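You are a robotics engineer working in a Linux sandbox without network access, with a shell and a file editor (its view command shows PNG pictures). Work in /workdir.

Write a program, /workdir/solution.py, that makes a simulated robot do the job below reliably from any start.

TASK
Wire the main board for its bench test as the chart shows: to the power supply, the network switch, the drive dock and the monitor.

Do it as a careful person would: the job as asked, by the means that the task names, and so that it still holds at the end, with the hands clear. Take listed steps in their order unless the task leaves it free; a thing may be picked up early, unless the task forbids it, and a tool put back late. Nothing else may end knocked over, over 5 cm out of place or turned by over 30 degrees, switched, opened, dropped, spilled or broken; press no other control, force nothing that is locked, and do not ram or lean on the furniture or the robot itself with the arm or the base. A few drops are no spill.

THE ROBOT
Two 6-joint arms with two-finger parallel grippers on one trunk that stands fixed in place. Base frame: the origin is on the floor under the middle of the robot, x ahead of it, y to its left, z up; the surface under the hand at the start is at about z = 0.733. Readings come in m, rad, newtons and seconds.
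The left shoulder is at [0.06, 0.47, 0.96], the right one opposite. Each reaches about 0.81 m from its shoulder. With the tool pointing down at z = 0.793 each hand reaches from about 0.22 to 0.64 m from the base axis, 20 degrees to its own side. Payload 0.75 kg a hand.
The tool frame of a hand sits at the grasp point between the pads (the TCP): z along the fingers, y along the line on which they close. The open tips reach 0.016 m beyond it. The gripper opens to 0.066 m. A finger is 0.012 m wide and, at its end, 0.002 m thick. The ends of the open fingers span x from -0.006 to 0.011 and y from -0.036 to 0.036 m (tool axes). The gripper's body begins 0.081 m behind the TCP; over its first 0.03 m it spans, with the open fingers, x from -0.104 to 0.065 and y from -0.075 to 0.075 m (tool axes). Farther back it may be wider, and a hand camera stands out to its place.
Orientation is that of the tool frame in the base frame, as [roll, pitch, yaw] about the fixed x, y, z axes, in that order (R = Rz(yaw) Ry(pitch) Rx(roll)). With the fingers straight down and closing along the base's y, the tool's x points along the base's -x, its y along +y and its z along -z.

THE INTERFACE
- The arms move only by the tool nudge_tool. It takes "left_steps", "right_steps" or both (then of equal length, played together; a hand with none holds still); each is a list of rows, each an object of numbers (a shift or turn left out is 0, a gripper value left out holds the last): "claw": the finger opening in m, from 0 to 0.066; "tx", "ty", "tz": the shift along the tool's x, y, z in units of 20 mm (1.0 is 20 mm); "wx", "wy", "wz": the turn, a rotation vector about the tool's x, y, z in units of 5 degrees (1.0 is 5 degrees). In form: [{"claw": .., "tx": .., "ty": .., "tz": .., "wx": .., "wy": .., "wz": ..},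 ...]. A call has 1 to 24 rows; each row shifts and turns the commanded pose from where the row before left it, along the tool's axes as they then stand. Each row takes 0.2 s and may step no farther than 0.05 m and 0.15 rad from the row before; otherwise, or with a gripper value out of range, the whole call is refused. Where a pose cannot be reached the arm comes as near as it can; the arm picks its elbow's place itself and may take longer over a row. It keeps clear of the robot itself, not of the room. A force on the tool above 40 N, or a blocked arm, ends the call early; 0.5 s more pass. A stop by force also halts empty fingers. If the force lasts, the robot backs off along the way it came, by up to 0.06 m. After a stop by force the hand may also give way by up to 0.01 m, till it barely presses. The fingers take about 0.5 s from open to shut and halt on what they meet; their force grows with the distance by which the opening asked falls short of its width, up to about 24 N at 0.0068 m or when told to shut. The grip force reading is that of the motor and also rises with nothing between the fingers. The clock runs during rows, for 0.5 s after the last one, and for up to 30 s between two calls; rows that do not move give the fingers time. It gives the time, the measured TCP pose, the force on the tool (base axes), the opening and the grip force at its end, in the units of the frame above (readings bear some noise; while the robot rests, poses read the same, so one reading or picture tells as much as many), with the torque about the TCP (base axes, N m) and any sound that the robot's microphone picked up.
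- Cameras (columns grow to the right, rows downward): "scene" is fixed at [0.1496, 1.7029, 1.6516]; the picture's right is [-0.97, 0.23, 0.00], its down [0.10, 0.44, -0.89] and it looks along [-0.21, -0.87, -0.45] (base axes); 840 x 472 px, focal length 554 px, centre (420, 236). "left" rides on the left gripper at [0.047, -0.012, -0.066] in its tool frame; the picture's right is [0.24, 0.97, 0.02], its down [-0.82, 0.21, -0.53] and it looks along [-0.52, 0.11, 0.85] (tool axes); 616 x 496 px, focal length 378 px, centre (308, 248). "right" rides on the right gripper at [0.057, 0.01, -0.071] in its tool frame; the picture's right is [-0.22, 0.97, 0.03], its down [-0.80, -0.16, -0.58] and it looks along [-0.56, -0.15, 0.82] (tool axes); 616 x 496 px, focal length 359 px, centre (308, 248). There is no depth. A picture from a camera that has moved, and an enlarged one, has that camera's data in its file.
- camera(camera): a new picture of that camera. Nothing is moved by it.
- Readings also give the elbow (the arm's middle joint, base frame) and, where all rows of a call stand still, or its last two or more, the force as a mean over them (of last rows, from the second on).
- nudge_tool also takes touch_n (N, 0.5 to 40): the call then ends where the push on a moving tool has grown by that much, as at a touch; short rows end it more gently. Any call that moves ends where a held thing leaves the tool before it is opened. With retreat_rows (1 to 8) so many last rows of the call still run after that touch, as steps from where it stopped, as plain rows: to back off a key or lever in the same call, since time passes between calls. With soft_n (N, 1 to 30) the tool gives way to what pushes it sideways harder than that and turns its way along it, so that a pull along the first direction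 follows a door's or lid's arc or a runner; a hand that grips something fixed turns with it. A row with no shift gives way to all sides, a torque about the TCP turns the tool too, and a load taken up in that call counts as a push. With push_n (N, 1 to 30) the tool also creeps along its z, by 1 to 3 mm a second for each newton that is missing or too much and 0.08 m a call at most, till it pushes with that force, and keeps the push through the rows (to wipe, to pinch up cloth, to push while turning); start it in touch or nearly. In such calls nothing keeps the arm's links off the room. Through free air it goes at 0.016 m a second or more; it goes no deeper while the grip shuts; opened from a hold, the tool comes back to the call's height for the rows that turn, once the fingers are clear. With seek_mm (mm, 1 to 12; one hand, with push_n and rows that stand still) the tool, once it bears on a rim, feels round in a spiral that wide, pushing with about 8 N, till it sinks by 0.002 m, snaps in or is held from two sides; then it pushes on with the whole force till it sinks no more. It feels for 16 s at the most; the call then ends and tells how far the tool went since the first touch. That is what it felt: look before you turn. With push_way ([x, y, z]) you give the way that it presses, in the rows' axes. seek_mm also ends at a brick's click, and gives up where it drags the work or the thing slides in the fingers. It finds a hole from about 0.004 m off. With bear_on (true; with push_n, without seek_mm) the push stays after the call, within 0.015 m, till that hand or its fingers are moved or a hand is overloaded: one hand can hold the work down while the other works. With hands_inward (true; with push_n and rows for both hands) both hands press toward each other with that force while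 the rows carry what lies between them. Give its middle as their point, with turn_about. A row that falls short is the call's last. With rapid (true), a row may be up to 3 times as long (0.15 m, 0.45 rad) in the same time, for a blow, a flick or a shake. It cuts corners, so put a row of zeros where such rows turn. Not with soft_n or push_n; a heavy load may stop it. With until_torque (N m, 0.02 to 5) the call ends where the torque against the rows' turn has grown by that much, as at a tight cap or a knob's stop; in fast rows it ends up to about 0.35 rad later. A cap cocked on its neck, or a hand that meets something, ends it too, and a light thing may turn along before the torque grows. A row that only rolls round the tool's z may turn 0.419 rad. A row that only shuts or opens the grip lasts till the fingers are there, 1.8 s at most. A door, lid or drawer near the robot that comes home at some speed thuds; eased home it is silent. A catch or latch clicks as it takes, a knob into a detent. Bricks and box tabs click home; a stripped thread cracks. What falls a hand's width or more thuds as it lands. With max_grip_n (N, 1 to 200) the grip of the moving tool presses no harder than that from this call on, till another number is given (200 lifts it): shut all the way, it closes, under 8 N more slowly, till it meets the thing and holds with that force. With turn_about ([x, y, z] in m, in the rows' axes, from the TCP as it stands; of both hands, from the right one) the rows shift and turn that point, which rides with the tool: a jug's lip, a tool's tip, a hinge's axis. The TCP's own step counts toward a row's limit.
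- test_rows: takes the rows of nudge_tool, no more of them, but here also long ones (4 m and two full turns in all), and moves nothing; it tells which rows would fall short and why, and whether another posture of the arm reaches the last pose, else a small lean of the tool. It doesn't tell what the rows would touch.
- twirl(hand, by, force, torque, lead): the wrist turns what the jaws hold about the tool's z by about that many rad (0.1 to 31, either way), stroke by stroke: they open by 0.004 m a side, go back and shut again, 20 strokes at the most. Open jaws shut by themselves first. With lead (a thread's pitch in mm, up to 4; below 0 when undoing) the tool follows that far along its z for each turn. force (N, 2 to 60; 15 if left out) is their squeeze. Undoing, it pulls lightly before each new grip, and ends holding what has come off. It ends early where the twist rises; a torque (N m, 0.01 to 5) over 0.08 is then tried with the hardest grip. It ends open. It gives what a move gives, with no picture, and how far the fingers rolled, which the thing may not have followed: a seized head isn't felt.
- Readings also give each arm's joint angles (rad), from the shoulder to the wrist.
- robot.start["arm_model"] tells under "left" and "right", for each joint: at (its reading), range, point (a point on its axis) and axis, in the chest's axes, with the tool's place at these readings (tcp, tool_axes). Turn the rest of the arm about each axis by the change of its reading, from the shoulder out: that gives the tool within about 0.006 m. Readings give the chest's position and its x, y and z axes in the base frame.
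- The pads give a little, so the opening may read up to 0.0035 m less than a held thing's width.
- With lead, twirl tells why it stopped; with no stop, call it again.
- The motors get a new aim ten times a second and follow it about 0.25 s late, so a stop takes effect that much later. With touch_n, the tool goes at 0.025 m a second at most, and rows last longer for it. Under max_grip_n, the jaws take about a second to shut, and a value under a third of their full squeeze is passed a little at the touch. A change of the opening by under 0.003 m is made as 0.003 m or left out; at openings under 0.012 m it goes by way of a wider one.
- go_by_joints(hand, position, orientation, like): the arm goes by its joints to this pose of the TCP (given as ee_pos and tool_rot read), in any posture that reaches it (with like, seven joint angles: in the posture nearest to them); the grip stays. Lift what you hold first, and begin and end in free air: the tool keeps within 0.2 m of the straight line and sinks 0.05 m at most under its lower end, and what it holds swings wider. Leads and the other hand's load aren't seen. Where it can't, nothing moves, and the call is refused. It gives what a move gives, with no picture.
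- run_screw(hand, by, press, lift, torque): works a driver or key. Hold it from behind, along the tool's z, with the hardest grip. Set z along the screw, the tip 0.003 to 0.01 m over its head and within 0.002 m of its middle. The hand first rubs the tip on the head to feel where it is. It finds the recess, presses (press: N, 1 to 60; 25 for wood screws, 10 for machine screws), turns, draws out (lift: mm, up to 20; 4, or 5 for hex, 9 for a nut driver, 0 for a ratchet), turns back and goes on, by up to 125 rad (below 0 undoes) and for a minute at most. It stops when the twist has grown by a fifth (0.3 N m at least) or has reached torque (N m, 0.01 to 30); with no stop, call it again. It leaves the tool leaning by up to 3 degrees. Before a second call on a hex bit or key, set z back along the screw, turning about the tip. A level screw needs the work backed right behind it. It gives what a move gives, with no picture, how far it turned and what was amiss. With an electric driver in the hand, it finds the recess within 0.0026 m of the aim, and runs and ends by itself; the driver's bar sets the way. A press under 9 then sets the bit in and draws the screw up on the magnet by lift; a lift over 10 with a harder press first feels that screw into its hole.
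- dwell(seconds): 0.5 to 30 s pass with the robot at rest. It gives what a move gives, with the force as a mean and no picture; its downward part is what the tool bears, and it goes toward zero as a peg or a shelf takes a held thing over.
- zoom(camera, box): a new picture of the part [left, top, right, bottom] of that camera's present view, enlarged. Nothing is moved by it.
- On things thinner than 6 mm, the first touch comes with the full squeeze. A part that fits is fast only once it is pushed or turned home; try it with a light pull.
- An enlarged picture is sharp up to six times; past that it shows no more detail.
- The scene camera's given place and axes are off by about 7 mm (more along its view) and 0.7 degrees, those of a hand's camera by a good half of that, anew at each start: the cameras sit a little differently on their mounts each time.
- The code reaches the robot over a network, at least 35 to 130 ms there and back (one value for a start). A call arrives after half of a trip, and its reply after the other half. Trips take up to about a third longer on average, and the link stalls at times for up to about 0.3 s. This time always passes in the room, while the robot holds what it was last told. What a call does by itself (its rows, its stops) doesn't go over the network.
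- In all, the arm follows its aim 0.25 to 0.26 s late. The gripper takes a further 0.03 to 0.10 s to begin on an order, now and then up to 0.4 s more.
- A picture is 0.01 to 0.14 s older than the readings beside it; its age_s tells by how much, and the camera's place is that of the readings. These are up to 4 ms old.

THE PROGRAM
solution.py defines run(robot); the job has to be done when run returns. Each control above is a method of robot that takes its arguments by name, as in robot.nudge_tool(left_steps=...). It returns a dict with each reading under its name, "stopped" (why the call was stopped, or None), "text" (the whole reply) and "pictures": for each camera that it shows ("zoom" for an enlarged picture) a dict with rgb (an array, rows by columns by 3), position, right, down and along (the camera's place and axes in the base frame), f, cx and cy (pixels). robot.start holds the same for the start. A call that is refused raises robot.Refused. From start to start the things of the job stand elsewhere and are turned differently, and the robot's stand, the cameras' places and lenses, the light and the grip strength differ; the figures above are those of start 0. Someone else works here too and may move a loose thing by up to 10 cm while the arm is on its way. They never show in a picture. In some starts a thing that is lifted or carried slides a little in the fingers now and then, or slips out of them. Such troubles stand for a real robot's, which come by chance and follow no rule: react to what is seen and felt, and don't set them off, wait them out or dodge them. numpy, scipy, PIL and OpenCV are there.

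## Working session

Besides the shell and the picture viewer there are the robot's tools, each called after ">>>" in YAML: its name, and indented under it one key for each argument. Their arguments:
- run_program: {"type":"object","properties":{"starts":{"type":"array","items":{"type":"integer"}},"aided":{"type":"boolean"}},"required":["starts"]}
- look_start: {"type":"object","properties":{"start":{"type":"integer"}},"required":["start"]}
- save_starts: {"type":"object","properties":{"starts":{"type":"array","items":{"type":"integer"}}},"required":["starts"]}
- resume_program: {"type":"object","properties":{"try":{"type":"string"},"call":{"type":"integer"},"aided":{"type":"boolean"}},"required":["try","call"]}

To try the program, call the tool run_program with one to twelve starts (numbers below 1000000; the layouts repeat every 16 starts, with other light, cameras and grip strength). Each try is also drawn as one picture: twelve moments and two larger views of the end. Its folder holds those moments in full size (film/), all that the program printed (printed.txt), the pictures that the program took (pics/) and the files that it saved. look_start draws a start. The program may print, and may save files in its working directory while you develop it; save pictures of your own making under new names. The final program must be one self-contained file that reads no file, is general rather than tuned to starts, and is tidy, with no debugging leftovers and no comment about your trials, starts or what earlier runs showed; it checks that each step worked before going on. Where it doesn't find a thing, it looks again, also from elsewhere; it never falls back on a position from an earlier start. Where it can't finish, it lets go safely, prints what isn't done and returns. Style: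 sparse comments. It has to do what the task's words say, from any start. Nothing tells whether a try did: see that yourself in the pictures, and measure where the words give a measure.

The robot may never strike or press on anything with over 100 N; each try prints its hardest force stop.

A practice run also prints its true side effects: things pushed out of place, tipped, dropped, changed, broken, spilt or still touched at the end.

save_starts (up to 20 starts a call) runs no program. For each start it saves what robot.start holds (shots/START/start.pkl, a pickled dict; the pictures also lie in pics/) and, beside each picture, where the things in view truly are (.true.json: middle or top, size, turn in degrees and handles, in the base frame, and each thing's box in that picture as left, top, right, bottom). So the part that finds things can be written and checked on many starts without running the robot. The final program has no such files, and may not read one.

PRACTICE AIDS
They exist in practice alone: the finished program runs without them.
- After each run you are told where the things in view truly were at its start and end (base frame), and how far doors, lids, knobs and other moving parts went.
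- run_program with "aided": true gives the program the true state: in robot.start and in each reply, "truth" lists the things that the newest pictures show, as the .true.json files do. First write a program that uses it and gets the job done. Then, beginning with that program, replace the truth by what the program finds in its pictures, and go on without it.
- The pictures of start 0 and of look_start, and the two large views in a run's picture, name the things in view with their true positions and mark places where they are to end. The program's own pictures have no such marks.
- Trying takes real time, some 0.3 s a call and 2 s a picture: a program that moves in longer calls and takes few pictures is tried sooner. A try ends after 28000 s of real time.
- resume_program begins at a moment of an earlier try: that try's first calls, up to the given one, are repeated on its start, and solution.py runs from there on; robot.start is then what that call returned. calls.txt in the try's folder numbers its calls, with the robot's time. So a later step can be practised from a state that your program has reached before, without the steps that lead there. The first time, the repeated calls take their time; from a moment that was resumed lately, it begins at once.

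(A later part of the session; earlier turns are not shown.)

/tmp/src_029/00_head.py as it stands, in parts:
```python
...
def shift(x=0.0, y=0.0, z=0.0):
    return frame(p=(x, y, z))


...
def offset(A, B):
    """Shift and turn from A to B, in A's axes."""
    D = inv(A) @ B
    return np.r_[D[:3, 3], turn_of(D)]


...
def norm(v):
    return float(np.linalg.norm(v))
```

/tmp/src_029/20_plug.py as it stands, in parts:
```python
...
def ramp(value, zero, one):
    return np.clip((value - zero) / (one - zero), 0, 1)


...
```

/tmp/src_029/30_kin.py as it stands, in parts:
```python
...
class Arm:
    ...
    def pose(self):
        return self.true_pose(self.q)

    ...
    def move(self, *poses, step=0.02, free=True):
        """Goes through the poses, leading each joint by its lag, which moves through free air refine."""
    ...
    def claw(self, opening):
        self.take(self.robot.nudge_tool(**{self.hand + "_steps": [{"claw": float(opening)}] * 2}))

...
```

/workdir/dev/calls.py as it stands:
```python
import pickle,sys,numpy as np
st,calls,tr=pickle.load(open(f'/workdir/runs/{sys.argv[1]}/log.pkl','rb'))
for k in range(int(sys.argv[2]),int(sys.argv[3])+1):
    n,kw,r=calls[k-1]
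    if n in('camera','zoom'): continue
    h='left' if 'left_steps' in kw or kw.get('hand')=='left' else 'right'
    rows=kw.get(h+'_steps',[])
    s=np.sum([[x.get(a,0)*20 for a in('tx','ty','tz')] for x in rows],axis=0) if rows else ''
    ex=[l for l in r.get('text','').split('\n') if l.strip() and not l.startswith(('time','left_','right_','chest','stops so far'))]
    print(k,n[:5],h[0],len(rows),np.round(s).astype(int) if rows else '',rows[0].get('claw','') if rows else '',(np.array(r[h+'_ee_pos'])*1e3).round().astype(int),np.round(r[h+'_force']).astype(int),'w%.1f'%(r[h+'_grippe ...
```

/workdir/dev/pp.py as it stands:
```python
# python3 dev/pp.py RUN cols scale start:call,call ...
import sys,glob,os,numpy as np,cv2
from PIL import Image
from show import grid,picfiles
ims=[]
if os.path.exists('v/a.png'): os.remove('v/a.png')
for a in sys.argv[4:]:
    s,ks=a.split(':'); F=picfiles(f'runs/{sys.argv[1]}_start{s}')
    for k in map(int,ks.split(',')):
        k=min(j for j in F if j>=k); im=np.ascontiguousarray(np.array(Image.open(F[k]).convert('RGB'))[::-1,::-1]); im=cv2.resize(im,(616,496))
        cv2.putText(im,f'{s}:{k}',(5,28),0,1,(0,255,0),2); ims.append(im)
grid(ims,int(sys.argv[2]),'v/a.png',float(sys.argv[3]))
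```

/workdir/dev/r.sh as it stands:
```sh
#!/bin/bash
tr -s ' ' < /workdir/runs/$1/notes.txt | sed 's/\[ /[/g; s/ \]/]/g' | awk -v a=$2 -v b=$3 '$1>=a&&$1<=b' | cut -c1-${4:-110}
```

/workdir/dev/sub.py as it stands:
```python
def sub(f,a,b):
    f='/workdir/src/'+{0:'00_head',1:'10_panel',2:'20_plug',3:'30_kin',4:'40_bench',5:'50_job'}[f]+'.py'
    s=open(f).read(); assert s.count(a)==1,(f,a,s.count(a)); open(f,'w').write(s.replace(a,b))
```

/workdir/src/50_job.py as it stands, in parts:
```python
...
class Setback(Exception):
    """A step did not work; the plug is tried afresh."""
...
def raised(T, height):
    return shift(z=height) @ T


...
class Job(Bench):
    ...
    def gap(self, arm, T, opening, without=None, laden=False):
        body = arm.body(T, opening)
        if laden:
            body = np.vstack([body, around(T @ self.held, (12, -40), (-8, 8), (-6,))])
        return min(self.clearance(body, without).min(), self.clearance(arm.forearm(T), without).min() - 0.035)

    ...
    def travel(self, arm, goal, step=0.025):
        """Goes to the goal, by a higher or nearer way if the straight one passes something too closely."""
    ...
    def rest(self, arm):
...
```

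```bash
cd /workdir && cat src/00_head.py src/40_bench.py
```

```text
"""Wires the main board to the supply, the switch, the dock and the monitor.

Panels and plugs are located in the hand cameras by fitting their known shapes. Each plug is taken by its
sides, lined up with its socket by sight, pushed home and checked.
"""
import base64
import functools
import itertools
from collections import Counter, namedtuple
from contextlib import suppress

import cv2
import numpy as np
from scipy.optimize import least_squares
from scipy.spatial import cKDTree
from scipy.spatial.transform import Rotation

MM = 0.001
DEG = np.pi / 180
SIDE = {"left": 1, "right": -1}

# Sizes are nominal, in mm; the actual scale is measured. Frames of panels and plugs: x points the way a
# plug goes in, y left, z up. A panel's origin is on its face, at socket height; a plug's at its shoulder.
Lead = namedtuple("Lead", "device board_y body tip hole")
CHART = {
    "red": Lead("supply", 84, (30, 13, 13), 9, (6.4, 6.4)),
    "yellow": Lead("switch", 28, (30, 16, 14), 13, (13.1, 9.1)),
    "blue": Lead("dock", -28, (30, 18, 12), 9, (13.2, 5.6)),
    "white": Lead("monitor", -84, (30, 22, 13), 9, (15.2, 5.6)),
}
SOCKET_Z = 44
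LEAD_LENGTH = 410

# size is depth, width, height; each word is y, z, half width.
Panel = namedtuple("Panel", "size words")
PANELS = {
    "supply": Panel((130, 100, 130), [(0, 19.5, 17), (0, -29.5, 45)]),
    "switch": Panel((130, 110, 75), [(0, 19.5, 17), (0, -29.5, 50)]),
    "dock": Panel((130, 100, 75), [(0, 19.5, 17), (0, -29.5, 41)]),
    "monitor": Panel((130, 110, 75), [(0, 19.5, 24), (0, -26, 49)]),
    "board": Panel((130, 240, 56), [(84, -30.5, 22), (28, -30.5, 16), (-28, -30.5, 16), (-84, -30.5, 22)]),
}
# The devices as boxes on the table: front, back, middle y, half width, height.
SOLIDS = {
    "supply": [(0, 130, 0, 50, 130), (-9, 0, 34, 8, 72), (-9, 0, -34, 8, 72)],
    "switch": [(0, 130, 0, 55, 75)],
    "dock": [(0, 130, 0, 50, 75), (50, 80, 0, 40, 125)],
    "monitor": [(0, 130, 0, 55, 75), (68, 100, 0, 85, 205)],
    "board": [(0, 130, 0, 120, 31), (62, 125, 0, 108, 45)] + [(0, 30, y, 13, 54.5) for y in (84, 28, -28, -84)],
}


# ---------------------------------------------------------------- geometry

def turn(vector):
    return cv2.Rodrigues(np.array(vector, float))[0]


def turn_of(R):
    return Rotation.from_matrix(R[:3, :3]).as_rotvec()


def frame(R=np.eye(3), p=(0, 0, 0)):
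    T = np.eye(4)
    T[:3, :3], T[:3, 3] = R, p
    return T


def shift(x=0.0, y=0.0, z=0.0):
    return frame(p=(x, y, z))


def upright(p, heading):
    return frame(turn([0, 0, heading]), p)


def heading_of(T):
    return np.arctan2(T[1, 0], T[0, 0])


def inv(T):
    return frame(T[:3, :3].T, -T[:3, :3].T @ T[:3, 3])


def apply(T, points):
    return np.asarray(points, float) @ T[:3, :3].T + T[:3, 3]


def around(T, xs, ys, zs):
    return apply(T, np.array(list(itertools.product(xs, ys, zs))) * MM)


def moved(T, d):
    return T @ frame(turn(d[3:]), d[:3])


def offset(A, B):
    """Shift and turn from A to B, in A's axes."""
    D = inv(A) @ B
    return np.r_[D[:3, 3], turn_of(D)]


def scaled(T, s):
    return frame(T[:3, :3], T[:3, 3] * s)


def wrap(angle):
    return (angle + np.pi) % (2 * np.pi) - np.pi


def norm(v):
    return float(np.linalg.norm(v))


# ---------------------------------------------------------------- what stands and lies on the bench

# Viewpoints of the left hand, mirrored for the right: x, y, z, heading, pitch.
SURVEY = [(0.38, 0.46, 0.93, -42, 22), (0.33, 0.36, 0.93, -7, 10), (0.29, 0.24, 0.92, -7, 34),
          (0.33, 0.20, 0.93, -7, 8), (0.37, 0.16, 0.92, 40, 28), (0.33, 0.05, 0.93, -7, 8),
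          (0.36, 0.10, 0.90, -40, 28), (0.30, 0.02, 0.90, -7, 36)]
REST = (0.30, 0.42, 0.99, 0, 0)
Sighting = namedtuple("Sighting", "view name pose weight")


def viewpoint(arm, x, y, z, heading, pitch):
    side = SIDE[arm.hand]
    return frame(tool_turn(side * heading * DEG, pitch * DEG), (x, side * y, z))


class Bench:
    def __init__(self, robot):
        self.arms = [Arm(robot, hand) for hand in SIDE]
        self.arms[0].other, self.arms[1].other = self.arms[::-1]
        self.table, self.scale = 0.733, 1.0
        self.panels, self.tips, self.views, self.sightings = {}, {}, [], []
        self.mat = self.mat_half = None
        self.plugged = set()

    def in_view(self, view, T):
        return scaled(inv(view.pose) @ T, 1 / self.scale)

    def in_room(self, view, T):
        return view.pose @ scaled(T, self.scale)

    def standing(self, T):
        return upright((*T[:2, 3], self.table + SOCKET_Z * MM * self.scale), heading_of(T))

    def socket(self, name, colour):
        return self.panels[name] @ shift(y=sockets_of(name)[colour] * MM * self.scale)

    def faces(self, view, name):
        T = self.in_view(view, self.panels[name])
        return view.inside(view.project(T, (0, 0, 0))) and T[:3, 0] @ T[:3, 3] > 0.5 * norm(T[:3, 3])

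    def find_panels(self, views):
        views = sorted(views, key=lambda view: -view.pose[2, 2])
        for swing in (0, 20, -20, 40, -40):
            for view in views:
                for name in set(PANELS) - set(self.panels):
                    ahead = np.arctan2(view.pose[1, 2], view.pose[0, 2])
                    fit = search_panel(view, name, self.table, [ahead + swing * DEG])
                    if fit:
                        self.panels[name] = self.standing(self.in_room(view, fit[0]))

    def sight_panels(self):
        known = {(s.view, s.name) for s in self.sightings}
        for view, (name, panel) in itertools.product(self.views, self.panels.items()):
            if (view, name) not in known and self.faces(view, name):
                if fit := search_panel(view, name, self.table, [heading_of(panel)]):
                    J = view.jacobian(*fit[:2]).reshape(-1, 6)
                    scatter = np.diag([0.0004 + 0.002 * fit[0][2, 3]] * 3 + [0.003] * 3) ** 2
                    weight = np.linalg.inv(np.linalg.cholesky(0.25 ** 2 * np.linalg.inv(J.T @ J) + scatter))
                    self.sightings.append(Sighting(view, name, fit[0], weight))

    def find_fingers(self, arm, views):
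        bright = np.percentile([view.rgb.max(axis=2) for view in views], 80, axis=0).astype(np.float32)
        T, quality = fit_fingers(arm.lens, bright, inv(arm.given_mount), OPEN)
        if quality > 0.6:
            self.tips[arm] = apply(T, FINGERTIP)

    def calibrate(self):
        """Fits the arms' errors, the table's height, the scale and the panels' places to all sightings."""
        names = list(self.panels)
        usual = np.r_[[0.02] * 3, [0.04] * 3, 0.02, [0.005] * 3, [0.007] * 3]

        def misfit(x):
            self.arms[0].errors, self.arms[1].errors = x[:26].reshape(2, 13) * usual
            self.table, self.scale = x[26:28]
            for name, (px, py, heading) in zip(names, x[28:].reshape(-1, 3)):
                self.panels[name] = self.standing(upright((px, py, 0), heading))
            for view in self.views:
                view.pose = view.arm.true_pose(view.q) @ view.arm.mount
            seen = [s.weight @ offset(s.pose, self.in_view(s.view, self.panels[s.name])) for s in self.sightings]
            seen = [e / (1 + (norm(e) / 5) ** 2) ** 0.4 for e in seen]
            tips = [(apply(arm.mount, tip) - FINGERTIP) / (0.3 * MM) for arm, tip in self.tips.items()]
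            return np.concatenate([x[:26], [(self.scale - 1) / 0.1], *tips, *seen])

        places = [(*T[:2, 3], heading_of(T)) for T in self.panels.values()]
        misfit(least_squares(misfit, np.r_[np.zeros(26), self.table, self.scale, np.ravel(places)],
                             x_scale="jac", max_nfev=60, ftol=1e-5).x)

    def survey(self):
        """Looks over the bench, again from elsewhere if a device is missed or none is seen by both hands."""
        for arm in self.arms:
            arm.jump(viewpoint(arm, *REST))
        for change in ((0, 0, 0, 0, 0), (-0.04, 0.1, 0, 12, 0), (-0.02, 0.05, 0.02, -15, 5)):
            views = []
            for arm in self.arms:
                for spot in SURVEY:
                    arm.move(viewpoint(arm, *np.add(spot, change)), step=0.03)
                    views.append(arm.look())
                self.find_fingers(arm, views[-len(SURVEY):])
                arm.move(viewpoint(arm, *REST), step=0.03)
            self.views += views
            self.find_panels(views)
            for _ in range(2 * bool(self.panels)):
                self.sight_panels()
                self.calibrate()
                self.find_panels(views)
            note("survey", self.table / MM, self.scale * 100, Counter(s.view.arm.hand[0] + s.name for s in self.sightings).most_common(), len(self.tips))  #D
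            note({name: xyh(T) for name, T in self.panels.items()})  #D
            if len(self.panels) == len(PANELS) < len({(s.view.arm, s.name) for s in self.sightings}):
                break
        return len(self.panels) == len(PANELS)

    def find_mat(self):
        """Finds the mat, along whose back the rail runs, by the bare wood at its sides."""
        x, y = np.arange(0.3, 0.5, 0.004)[:, None], np.arange(-0.7, 0.7, 0.002)
        spots = np.dstack(np.broadcast_arrays(x, y, self.table))
        wood, seen = 0, 1e-3
        for view in self.views:
            uv = view.project(inv(view.pose), spots)
            rgb = (sample(view.rgb, uv) + 12) / (self.mat_colour(view) + 12)
            lit = view.inside(uv) & (rgb.max(axis=2) > 0.6)
            wood, seen = wood + lit * ramp(rgb[..., 0] / rgb[..., 2], 1.6, 2.4), seen + lit
        outer = [apply(self.panels[name], (0.065, 0, 0)) for name in ("supply", "monitor")]
        options = []
        for slope in np.arange(-0.3, 0.3, 0.01):
            profile = np.mean([np.interp(y + slope * at, y, row) for at, row in zip(x, wood / seen)], axis=0)
            rise = np.convolve(profile, [1] * 6 + [0] + [-1] * 6, "same")
            edges = [side * rise * (abs(y + slope * p[0] - p[1] - 0.05 * side) < 0.09) for side, p in zip((1, -1), outer)]
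            options.append((sum(map(max, edges)), np.arctan(slope), *y[np.argmax(edges, axis=1)]))
        _, heading, left, right = max(options)
        self.mat, self.mat_half = upright((0, (left + right) / 2, 0), heading), (left - right) / 2 * np.cos(heading)
        note("mat", _, xyh(self.mat), self.mat_half / MM)  #D

    def at_rail(self, name):
        """About where a device comes to stand if it is pushed back against the rail."""
        backs = {other: apply(inv(self.mat) @ T, np.outer((1, -1), (0, 0.5, 0)) * size + (size[0], 0, 0))
                 for other, T in self.panels.items() for size in [np.array(PANELS[other].size) * MM * self.scale]}
        rail = max(corners[:, 0].max() for corners in backs.values()) + 0.008
        return self.mat @ shift(rail - 130 * MM * self.scale, backs[name][:, 1].mean(), self.panels[name][2, 3])

    def clearance(self, points, without=None):
        """Distance of each point from the nearest device or plugged-in plug; below 0 inside it."""
        gaps = []
        for name in set(self.panels) - {without}:
            x, y, z = np.moveaxis(apply(inv(self.panels[name]), points) / (MM * self.scale), -1, 0)
            boxes = [(*box, 0) for box in SOLIDS[name]]
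            boxes += [(-48, 0, middle, CHART[colour].body[1] / 2, SOCKET_Z + 7, SOCKET_Z - 7)
                      for colour, middle in sockets_of(name).items() if (name, colour) in self.plugged]
            for front, back, middle, half, top, bottom in boxes:
                d = np.stack([np.maximum(front - x, x - back), abs(y - middle) - half,
                              np.maximum(z + SOCKET_Z - top, bottom - SOCKET_Z - z)])
                gaps.append(np.linalg.norm(np.maximum(d, 0), axis=0) + np.minimum(d.max(axis=0), 0))
        return np.min(gaps, axis=0) * MM * self.scale

    def in_sight(self, view, points):
        rays = points + np.linspace(0, 0.8, 25)[:, None, None] * (view.pose[:3, 3] - points)
        return self.clearance(rays).min(axis=0, initial=1) > 0

    def mat_colour(self, view):
        spots = np.vstack([apply(panel, [(x, y, 0) for x in np.arange(-0.25, 0, 0.012)
                                         for y in np.linspace(-0.5, 0.5, 12) * PANELS[name].size[1] * MM])
                           for name, panel in self.panels.items()])
        spots[:, 2] = self.table
        uv = view.project(inv(view.pose), spots)
        uv = uv[view.inside(uv) & self.in_sight(view, spots)].astype(int)
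        rgb = view.rgb[uv[:, 1], uv[:, 0]] if len(uv) > 30 else view.rgb[:200:4, ::4].reshape(-1, 3)
        return np.median(rgb[rgb.max(axis=1) >= 0.6 * np.percentile(rgb.max(axis=1), 75)], axis=0)

    def loose_plugs(self, views, colour):
        """The plugs of a colour that lie on the table in these views, the surest first, and doubtful ones."""
        def allowed(points):
            x, y, _ = apply(inv(self.mat), points * s).T
            return (x < back) & (abs(y) < self.mat_half + 0.08) & self.in_sight(view, points * s)

        s, seen = self.scale, []
        back = max(offset(self.mat, panel)[0] for panel in self.panels.values()) + 0.06
        for view in views:
            mat = self.mat_colour(view)
            if colour not in view.plugs:
                mask = colour_masks(view, mat)[colour]
                view.plugs[colour] = lying_plugs(view, scaled(view.pose, 1 / s), self.table / s, colour, mask, allowed,
                                                 tilted=view not in self.views)
            for T, quality in view.plugs[colour]:
                # A strip of wall between a finger and a device can pass for a plug, but has dark all round it.
                rim = view.project(inv(view.pose), middle_of(T) * s + ring(0, 26)[None, :, ::-1] * MM)
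                in_the_open = np.mean(sample(view.rgb, rim).max(axis=2) > 0.55 * mat.max()) > 0.5
                seen.append((max(quality * in_the_open - 0.45, 0.01), scaled(T, s)))
        plugs = []
        for weight, T in sorted(seen, key=lambda item: -item[0]):
            same = [plug for plug in plugs if norm(middle_of(plug[1]) - middle_of(T)) < 0.013]
            if not same:
                plugs.append([weight, T])
            elif T[:3, 0] @ same[0][1][:3, 0] > 0.9:
                same[0][0] += weight
        note(colour, [("%.2f" % w, xyh(T)) for w, T in plugs])  #D
        plugs.sort(key=lambda item: -item[0])
        return [T for weight, T in plugs if weight > 0.12], [T for weight, T in plugs if weight <= 0.12]
```

```bash
cd /workdir && dev/r.sh 031_start99 30 75 170 | cut -c1-200; python3 dev/calls.py 031_start99 36 60; rm -f v/a.png; python3 dev/pp.py 031 2 0.8 99:38,42,44,47
```

```text
36 survey 745.72 94.83 [('lswitch', 5), ('rdock', 5), ('lboard', 3), ('rmonitor', 3), ('rboard', 3), ('lsupply', 1)] 2
36 {'board': '(487 27 787.4 h9.2)', 'dock': '(490 -158 787.4 h3.2)', 'switch': '(486 237 787.4 h4.2)', 'monitor': '(518 -319 787.4 h8.0)', 'supply': '(410 412 787.4 h-1.1
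36 mat 4.53 (0 -4 0.0 h4.0) 410.99
36 lead 0.00 1.00
36 red [('1.99', '(358 304 751.1 h34.7)'), ('1.85', '(423 316 751.0 h44.1)')]
36 yellow [('3.21', '(424 4 751.6 h-5.9)'), ('3.41', '(412 116 751.8 h5.9)')]
36 blue [('1.92', '(413 -87 750.8 h12.0)'), ('2.03', '(448 -128 750.7 h3.1)')]
36 lead 0.00 1.00
36 lead 0.00 1.00
36 lead 0.00 1.00
36 lead 0.00 1.00
36 white [('3.02', '(416 -243 751.6 h-25.6)'), ('2.94', '(479 -138 751.7 h-54.3)'), ('0.05', '(542 -402 751.9 h-49.6)')]
36 ===== clear board white
38 white [('0.55', '(480 -137 751.4 h-53.8)'), ('0.35', '(415 -242 751.9 h-25.5)')]
38 plan right cost 10.78 pitch 20.00 open 36.36 place (480 -233 751.9 h-17.9)
42 lying 0.99 [-0.3 0.9 0.1 -1.1 1.1 0.9]
44 ! stopped in row 5 (right hand): the force on the tool passed its limit at 40 N (the readings are from after the stop); the commanded pose is now the me
45 ! stopped in row 6 (right hand): the force on the tool passed its limit at 40 N (the readings are from after the stop); the commanded pose is now the me
47 lying 0.98 [0.1 0.1 -0.9 0.1 1.3 -0.1]
48 ! stopped in row 7 (right hand): the force on the tool passed its limit at 40 N (the readings are from after the stop); the commanded pose is now the me
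49 ! stopped in row 7 (right hand): the force on the tool passed its limit at 40 N (the readings are from after the stop); the commanded pose is now the me
50 ! stopped in row 7 (right hand): the force on the tool passed its limit at 40 N (the readings are from after the stop); the commanded pose is now the me
50 down [-3.8 26.1 62.4 7.6 0.1 -0.]
50 SETBACK the fingers did not get down beside the plug
50 ===== clear board white
56 white [('0.55', '(480 -137 751.5 h-53.0)'), ('0.45', '(416 -242 751.8 h-25.0)')]
56 plan right cost 10.75 pitch 20.00 open 36.36 place (480 -233 751.9 h-17.7)
60 lying 0.99 [-0.3 0.2 -0.4 -0.7 0.7 -0.]
62 lying 0.98 [0.1 -0. 0.2 0.2 0.4 -0.]
63 down [-0. 0.6 0.1 0.2 0.2 -0.2]
64 width -1.06
66 in hand 0.99 [2.6 0.5 -0.2 -0.4 0.3 1.4]
36 nudge r 14 [  54 -404  -53]  [ 299 -420  990] [6 2 0] w66.0 right joints allow a turn about the tool's z of: [2.793, -3.
37 nudge r 15 [-142  327   66]  [ 461 -108  906] [-8 -8 -1] w66.0 right joints allow a turn about the tool's z of: [1.92, -4.0
39 nudge r 2 [0 0 0] 0.036363510277534705 [ 461 -108  906] [-9 -7 -2] w36.0 right joints allow a turn about the tool's z of: [1.92, -4.0
40 nudge r 7 [-3 -7 80]  [ 473 -118  832] [1 0 3] w36.0 right joints allow a turn about the tool's z of: [1.222, -4.
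41 nudge r 2 [10 -3 28]  [ 478 -113  825] [-5 -4 24] w34.8 right joints allow a turn about the tool's z of: [1.222, -4.
43 nudge r 5 [ 5  2 20]  [ 486 -102  824] [-13 -10  34] w35.2 right joints allow a turn about the tool's z of: [1.222, -4.
44 nudge r 5 [ 1 -8  4]  [ 486 -106  825] [0 2 5] w35.6 right joints allow a turn about the tool's z of: [1.222, -4.
45 nudge r 6 [ 21 -29  52]  [ 487 -105  825] [1 3 5] w35.6 right joints allow a turn about the tool's z of: [1.222, -4.
46 nudge r 6 [ 21 -29  52]  [ 488 -105  824] [-9 -6 38] w35.2 right joints allow a turn about the tool's z of: [1.222, -4.
48 nudge r 7 [ 6 -3 13]  [ 489 -101  824] [1 1 5] w35.8 right joints allow a turn about the tool's z of: [1.222, -4.
49 nudge r 7 [ 25 -38  66]  [ 490 -101  824] [1 1 4] w35.6 right joints allow a turn about the tool's z of: [1.222, -4.
50 nudge r 7 [ 26 -37  66]  [ 490 -100  824] [0 0 5] w35.8 right joints allow a turn about the tool's z of: [1.222, -4.
51 go_by l 0   [304 424 986] [-2  0  1] w66.0 
52 nudge r 12 [  42 -359 -143]  [ 307 -418  988] [5 2 1] w36.0 right joints allow a turn about the tool's z of: [2.793, -3.
53 go_by r 0   [ 306 -419  987] [3 0 2] w36.0 
54 nudge r 15 [-128  327   65]  [ 462 -109  903] [-9 -8 -1] w36.0 right joints allow a turn about the tool's z of: [1.92, -4.0
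55 nudge r 2 [0 0 0] 0.066 [ 462 -108  904] [-8 -8 -1] w66.0 right joints allow a turn about the tool's z of: [1.92, -4.0
57 nudge r 2 [0 0 0] 0.036363510277534705 [ 462 -108  904] [-2 -2  1] w36.0 right joints allow a turn about the tool's z of: [1.92, -4.0
58 nudge r 7 [-2 -8 79]  [ 473 -118  830] [1 2 2] w36.0 right joints allow a turn about the tool's z of: [1.222, -4.
59 nudge r 2 [10 -2 28]  [ 472 -120  800] [0 1 2] w36.0 right joints allow a turn about the tool's z of: [1.222, -4.
```

View /workdir/v/a.png

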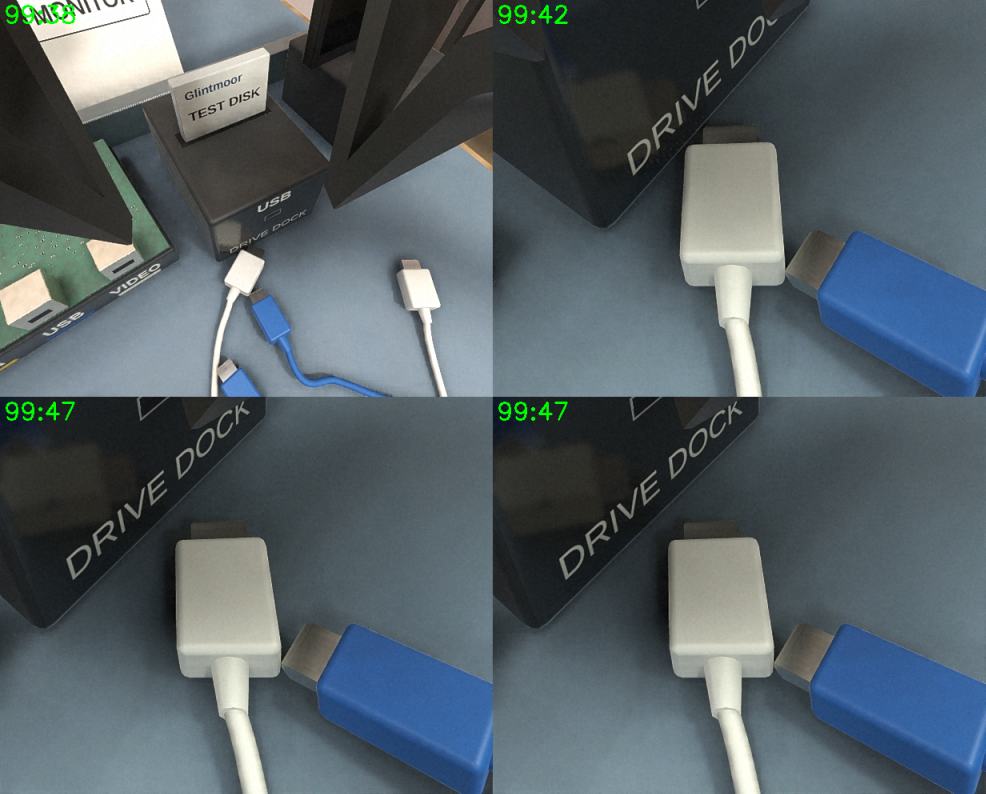

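```bash
cd /workdir/dev && cp -r ../src src_031 && python3 - <<'E'
from sub import sub
sub(3,'''            self.move(T, step=0.01)
        if norm(offset(self.pose, T)[:3]) > 2 * within:''','''            if not self.move(T, step=0.01) or norm(offset(self.pose, T)[:3]) > 0.012:
                break
        if norm(offset(self.pose, T)[:3]) > 2 * within:''')
sub(5,'''        self.rest(grasp.arm.other)
        grasp.arm.claw(grasp.opening)
        self.travel(grasp.arm, raised(plug @ grasp.grip, 0.07))
        grasp.arm.move(raised(plug @ grasp.grip, 0.04))
''','''        arm, T = grasp.arm, raised(plug @ grasp.grip, 0.04)
        self.rest(arm.other)
        arm.claw(grasp.opening)
        tight = ramp(self.gap(arm, T, grasp.opening), 0.015, 0.005)
        self.travel(arm, shift(-0.015 * tight, 0, 0.03) @ T)
        if not arm.move(T) or arm.pose[2, 3] > T[2, 3] + 0.012:
            raise Setback("the hand met something on its way down")
''')
E
cat build.sh; cd ..; grep -n '.\{121,\}' src/[0-5]*.py | grep -v '#D$' | cut -c1-200; cat src/10_panel.py src/20_plug.py | head -0
```

```text
#!/bin/bash
# build.sh [experiment]  -> debug build ; build.sh final
cd /workdir
if [ "$1" = final ]; then cat src/*.py | grep -v '#D$' > solution.py
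else cat src/*.py $1 dev/debug.py > solution.py; fi
python3 -m py_compile solution.py && wc -l solution.py
src/40_bench.py:129:            edges = [side * rise * (abs(y + slope * p[0] - p[1] - 0.05 * side) < 0.09) for side, p in zip((1, -1), outer)]
src/50_job.py:269:        curves = start + u * u * (3 - 2 * u) * (goal - start) - 3 * u * (1 - u) * bulge * (a + u[..., None] * (b - a))[:, :3, 0]
src/50_job.py:421:            fits.append(fit_tilted(view, scaled(view.pose, 1 / s), self.table / s, colour, mask, scaled(plug, 1 / s), s))
src/50_job.py:775:            if depth + tip < MOUTH + MM and abs(self.seat(arm, end)[1]) > 2.5 * MM or depth + tip < MOUTH and force > 20:
```

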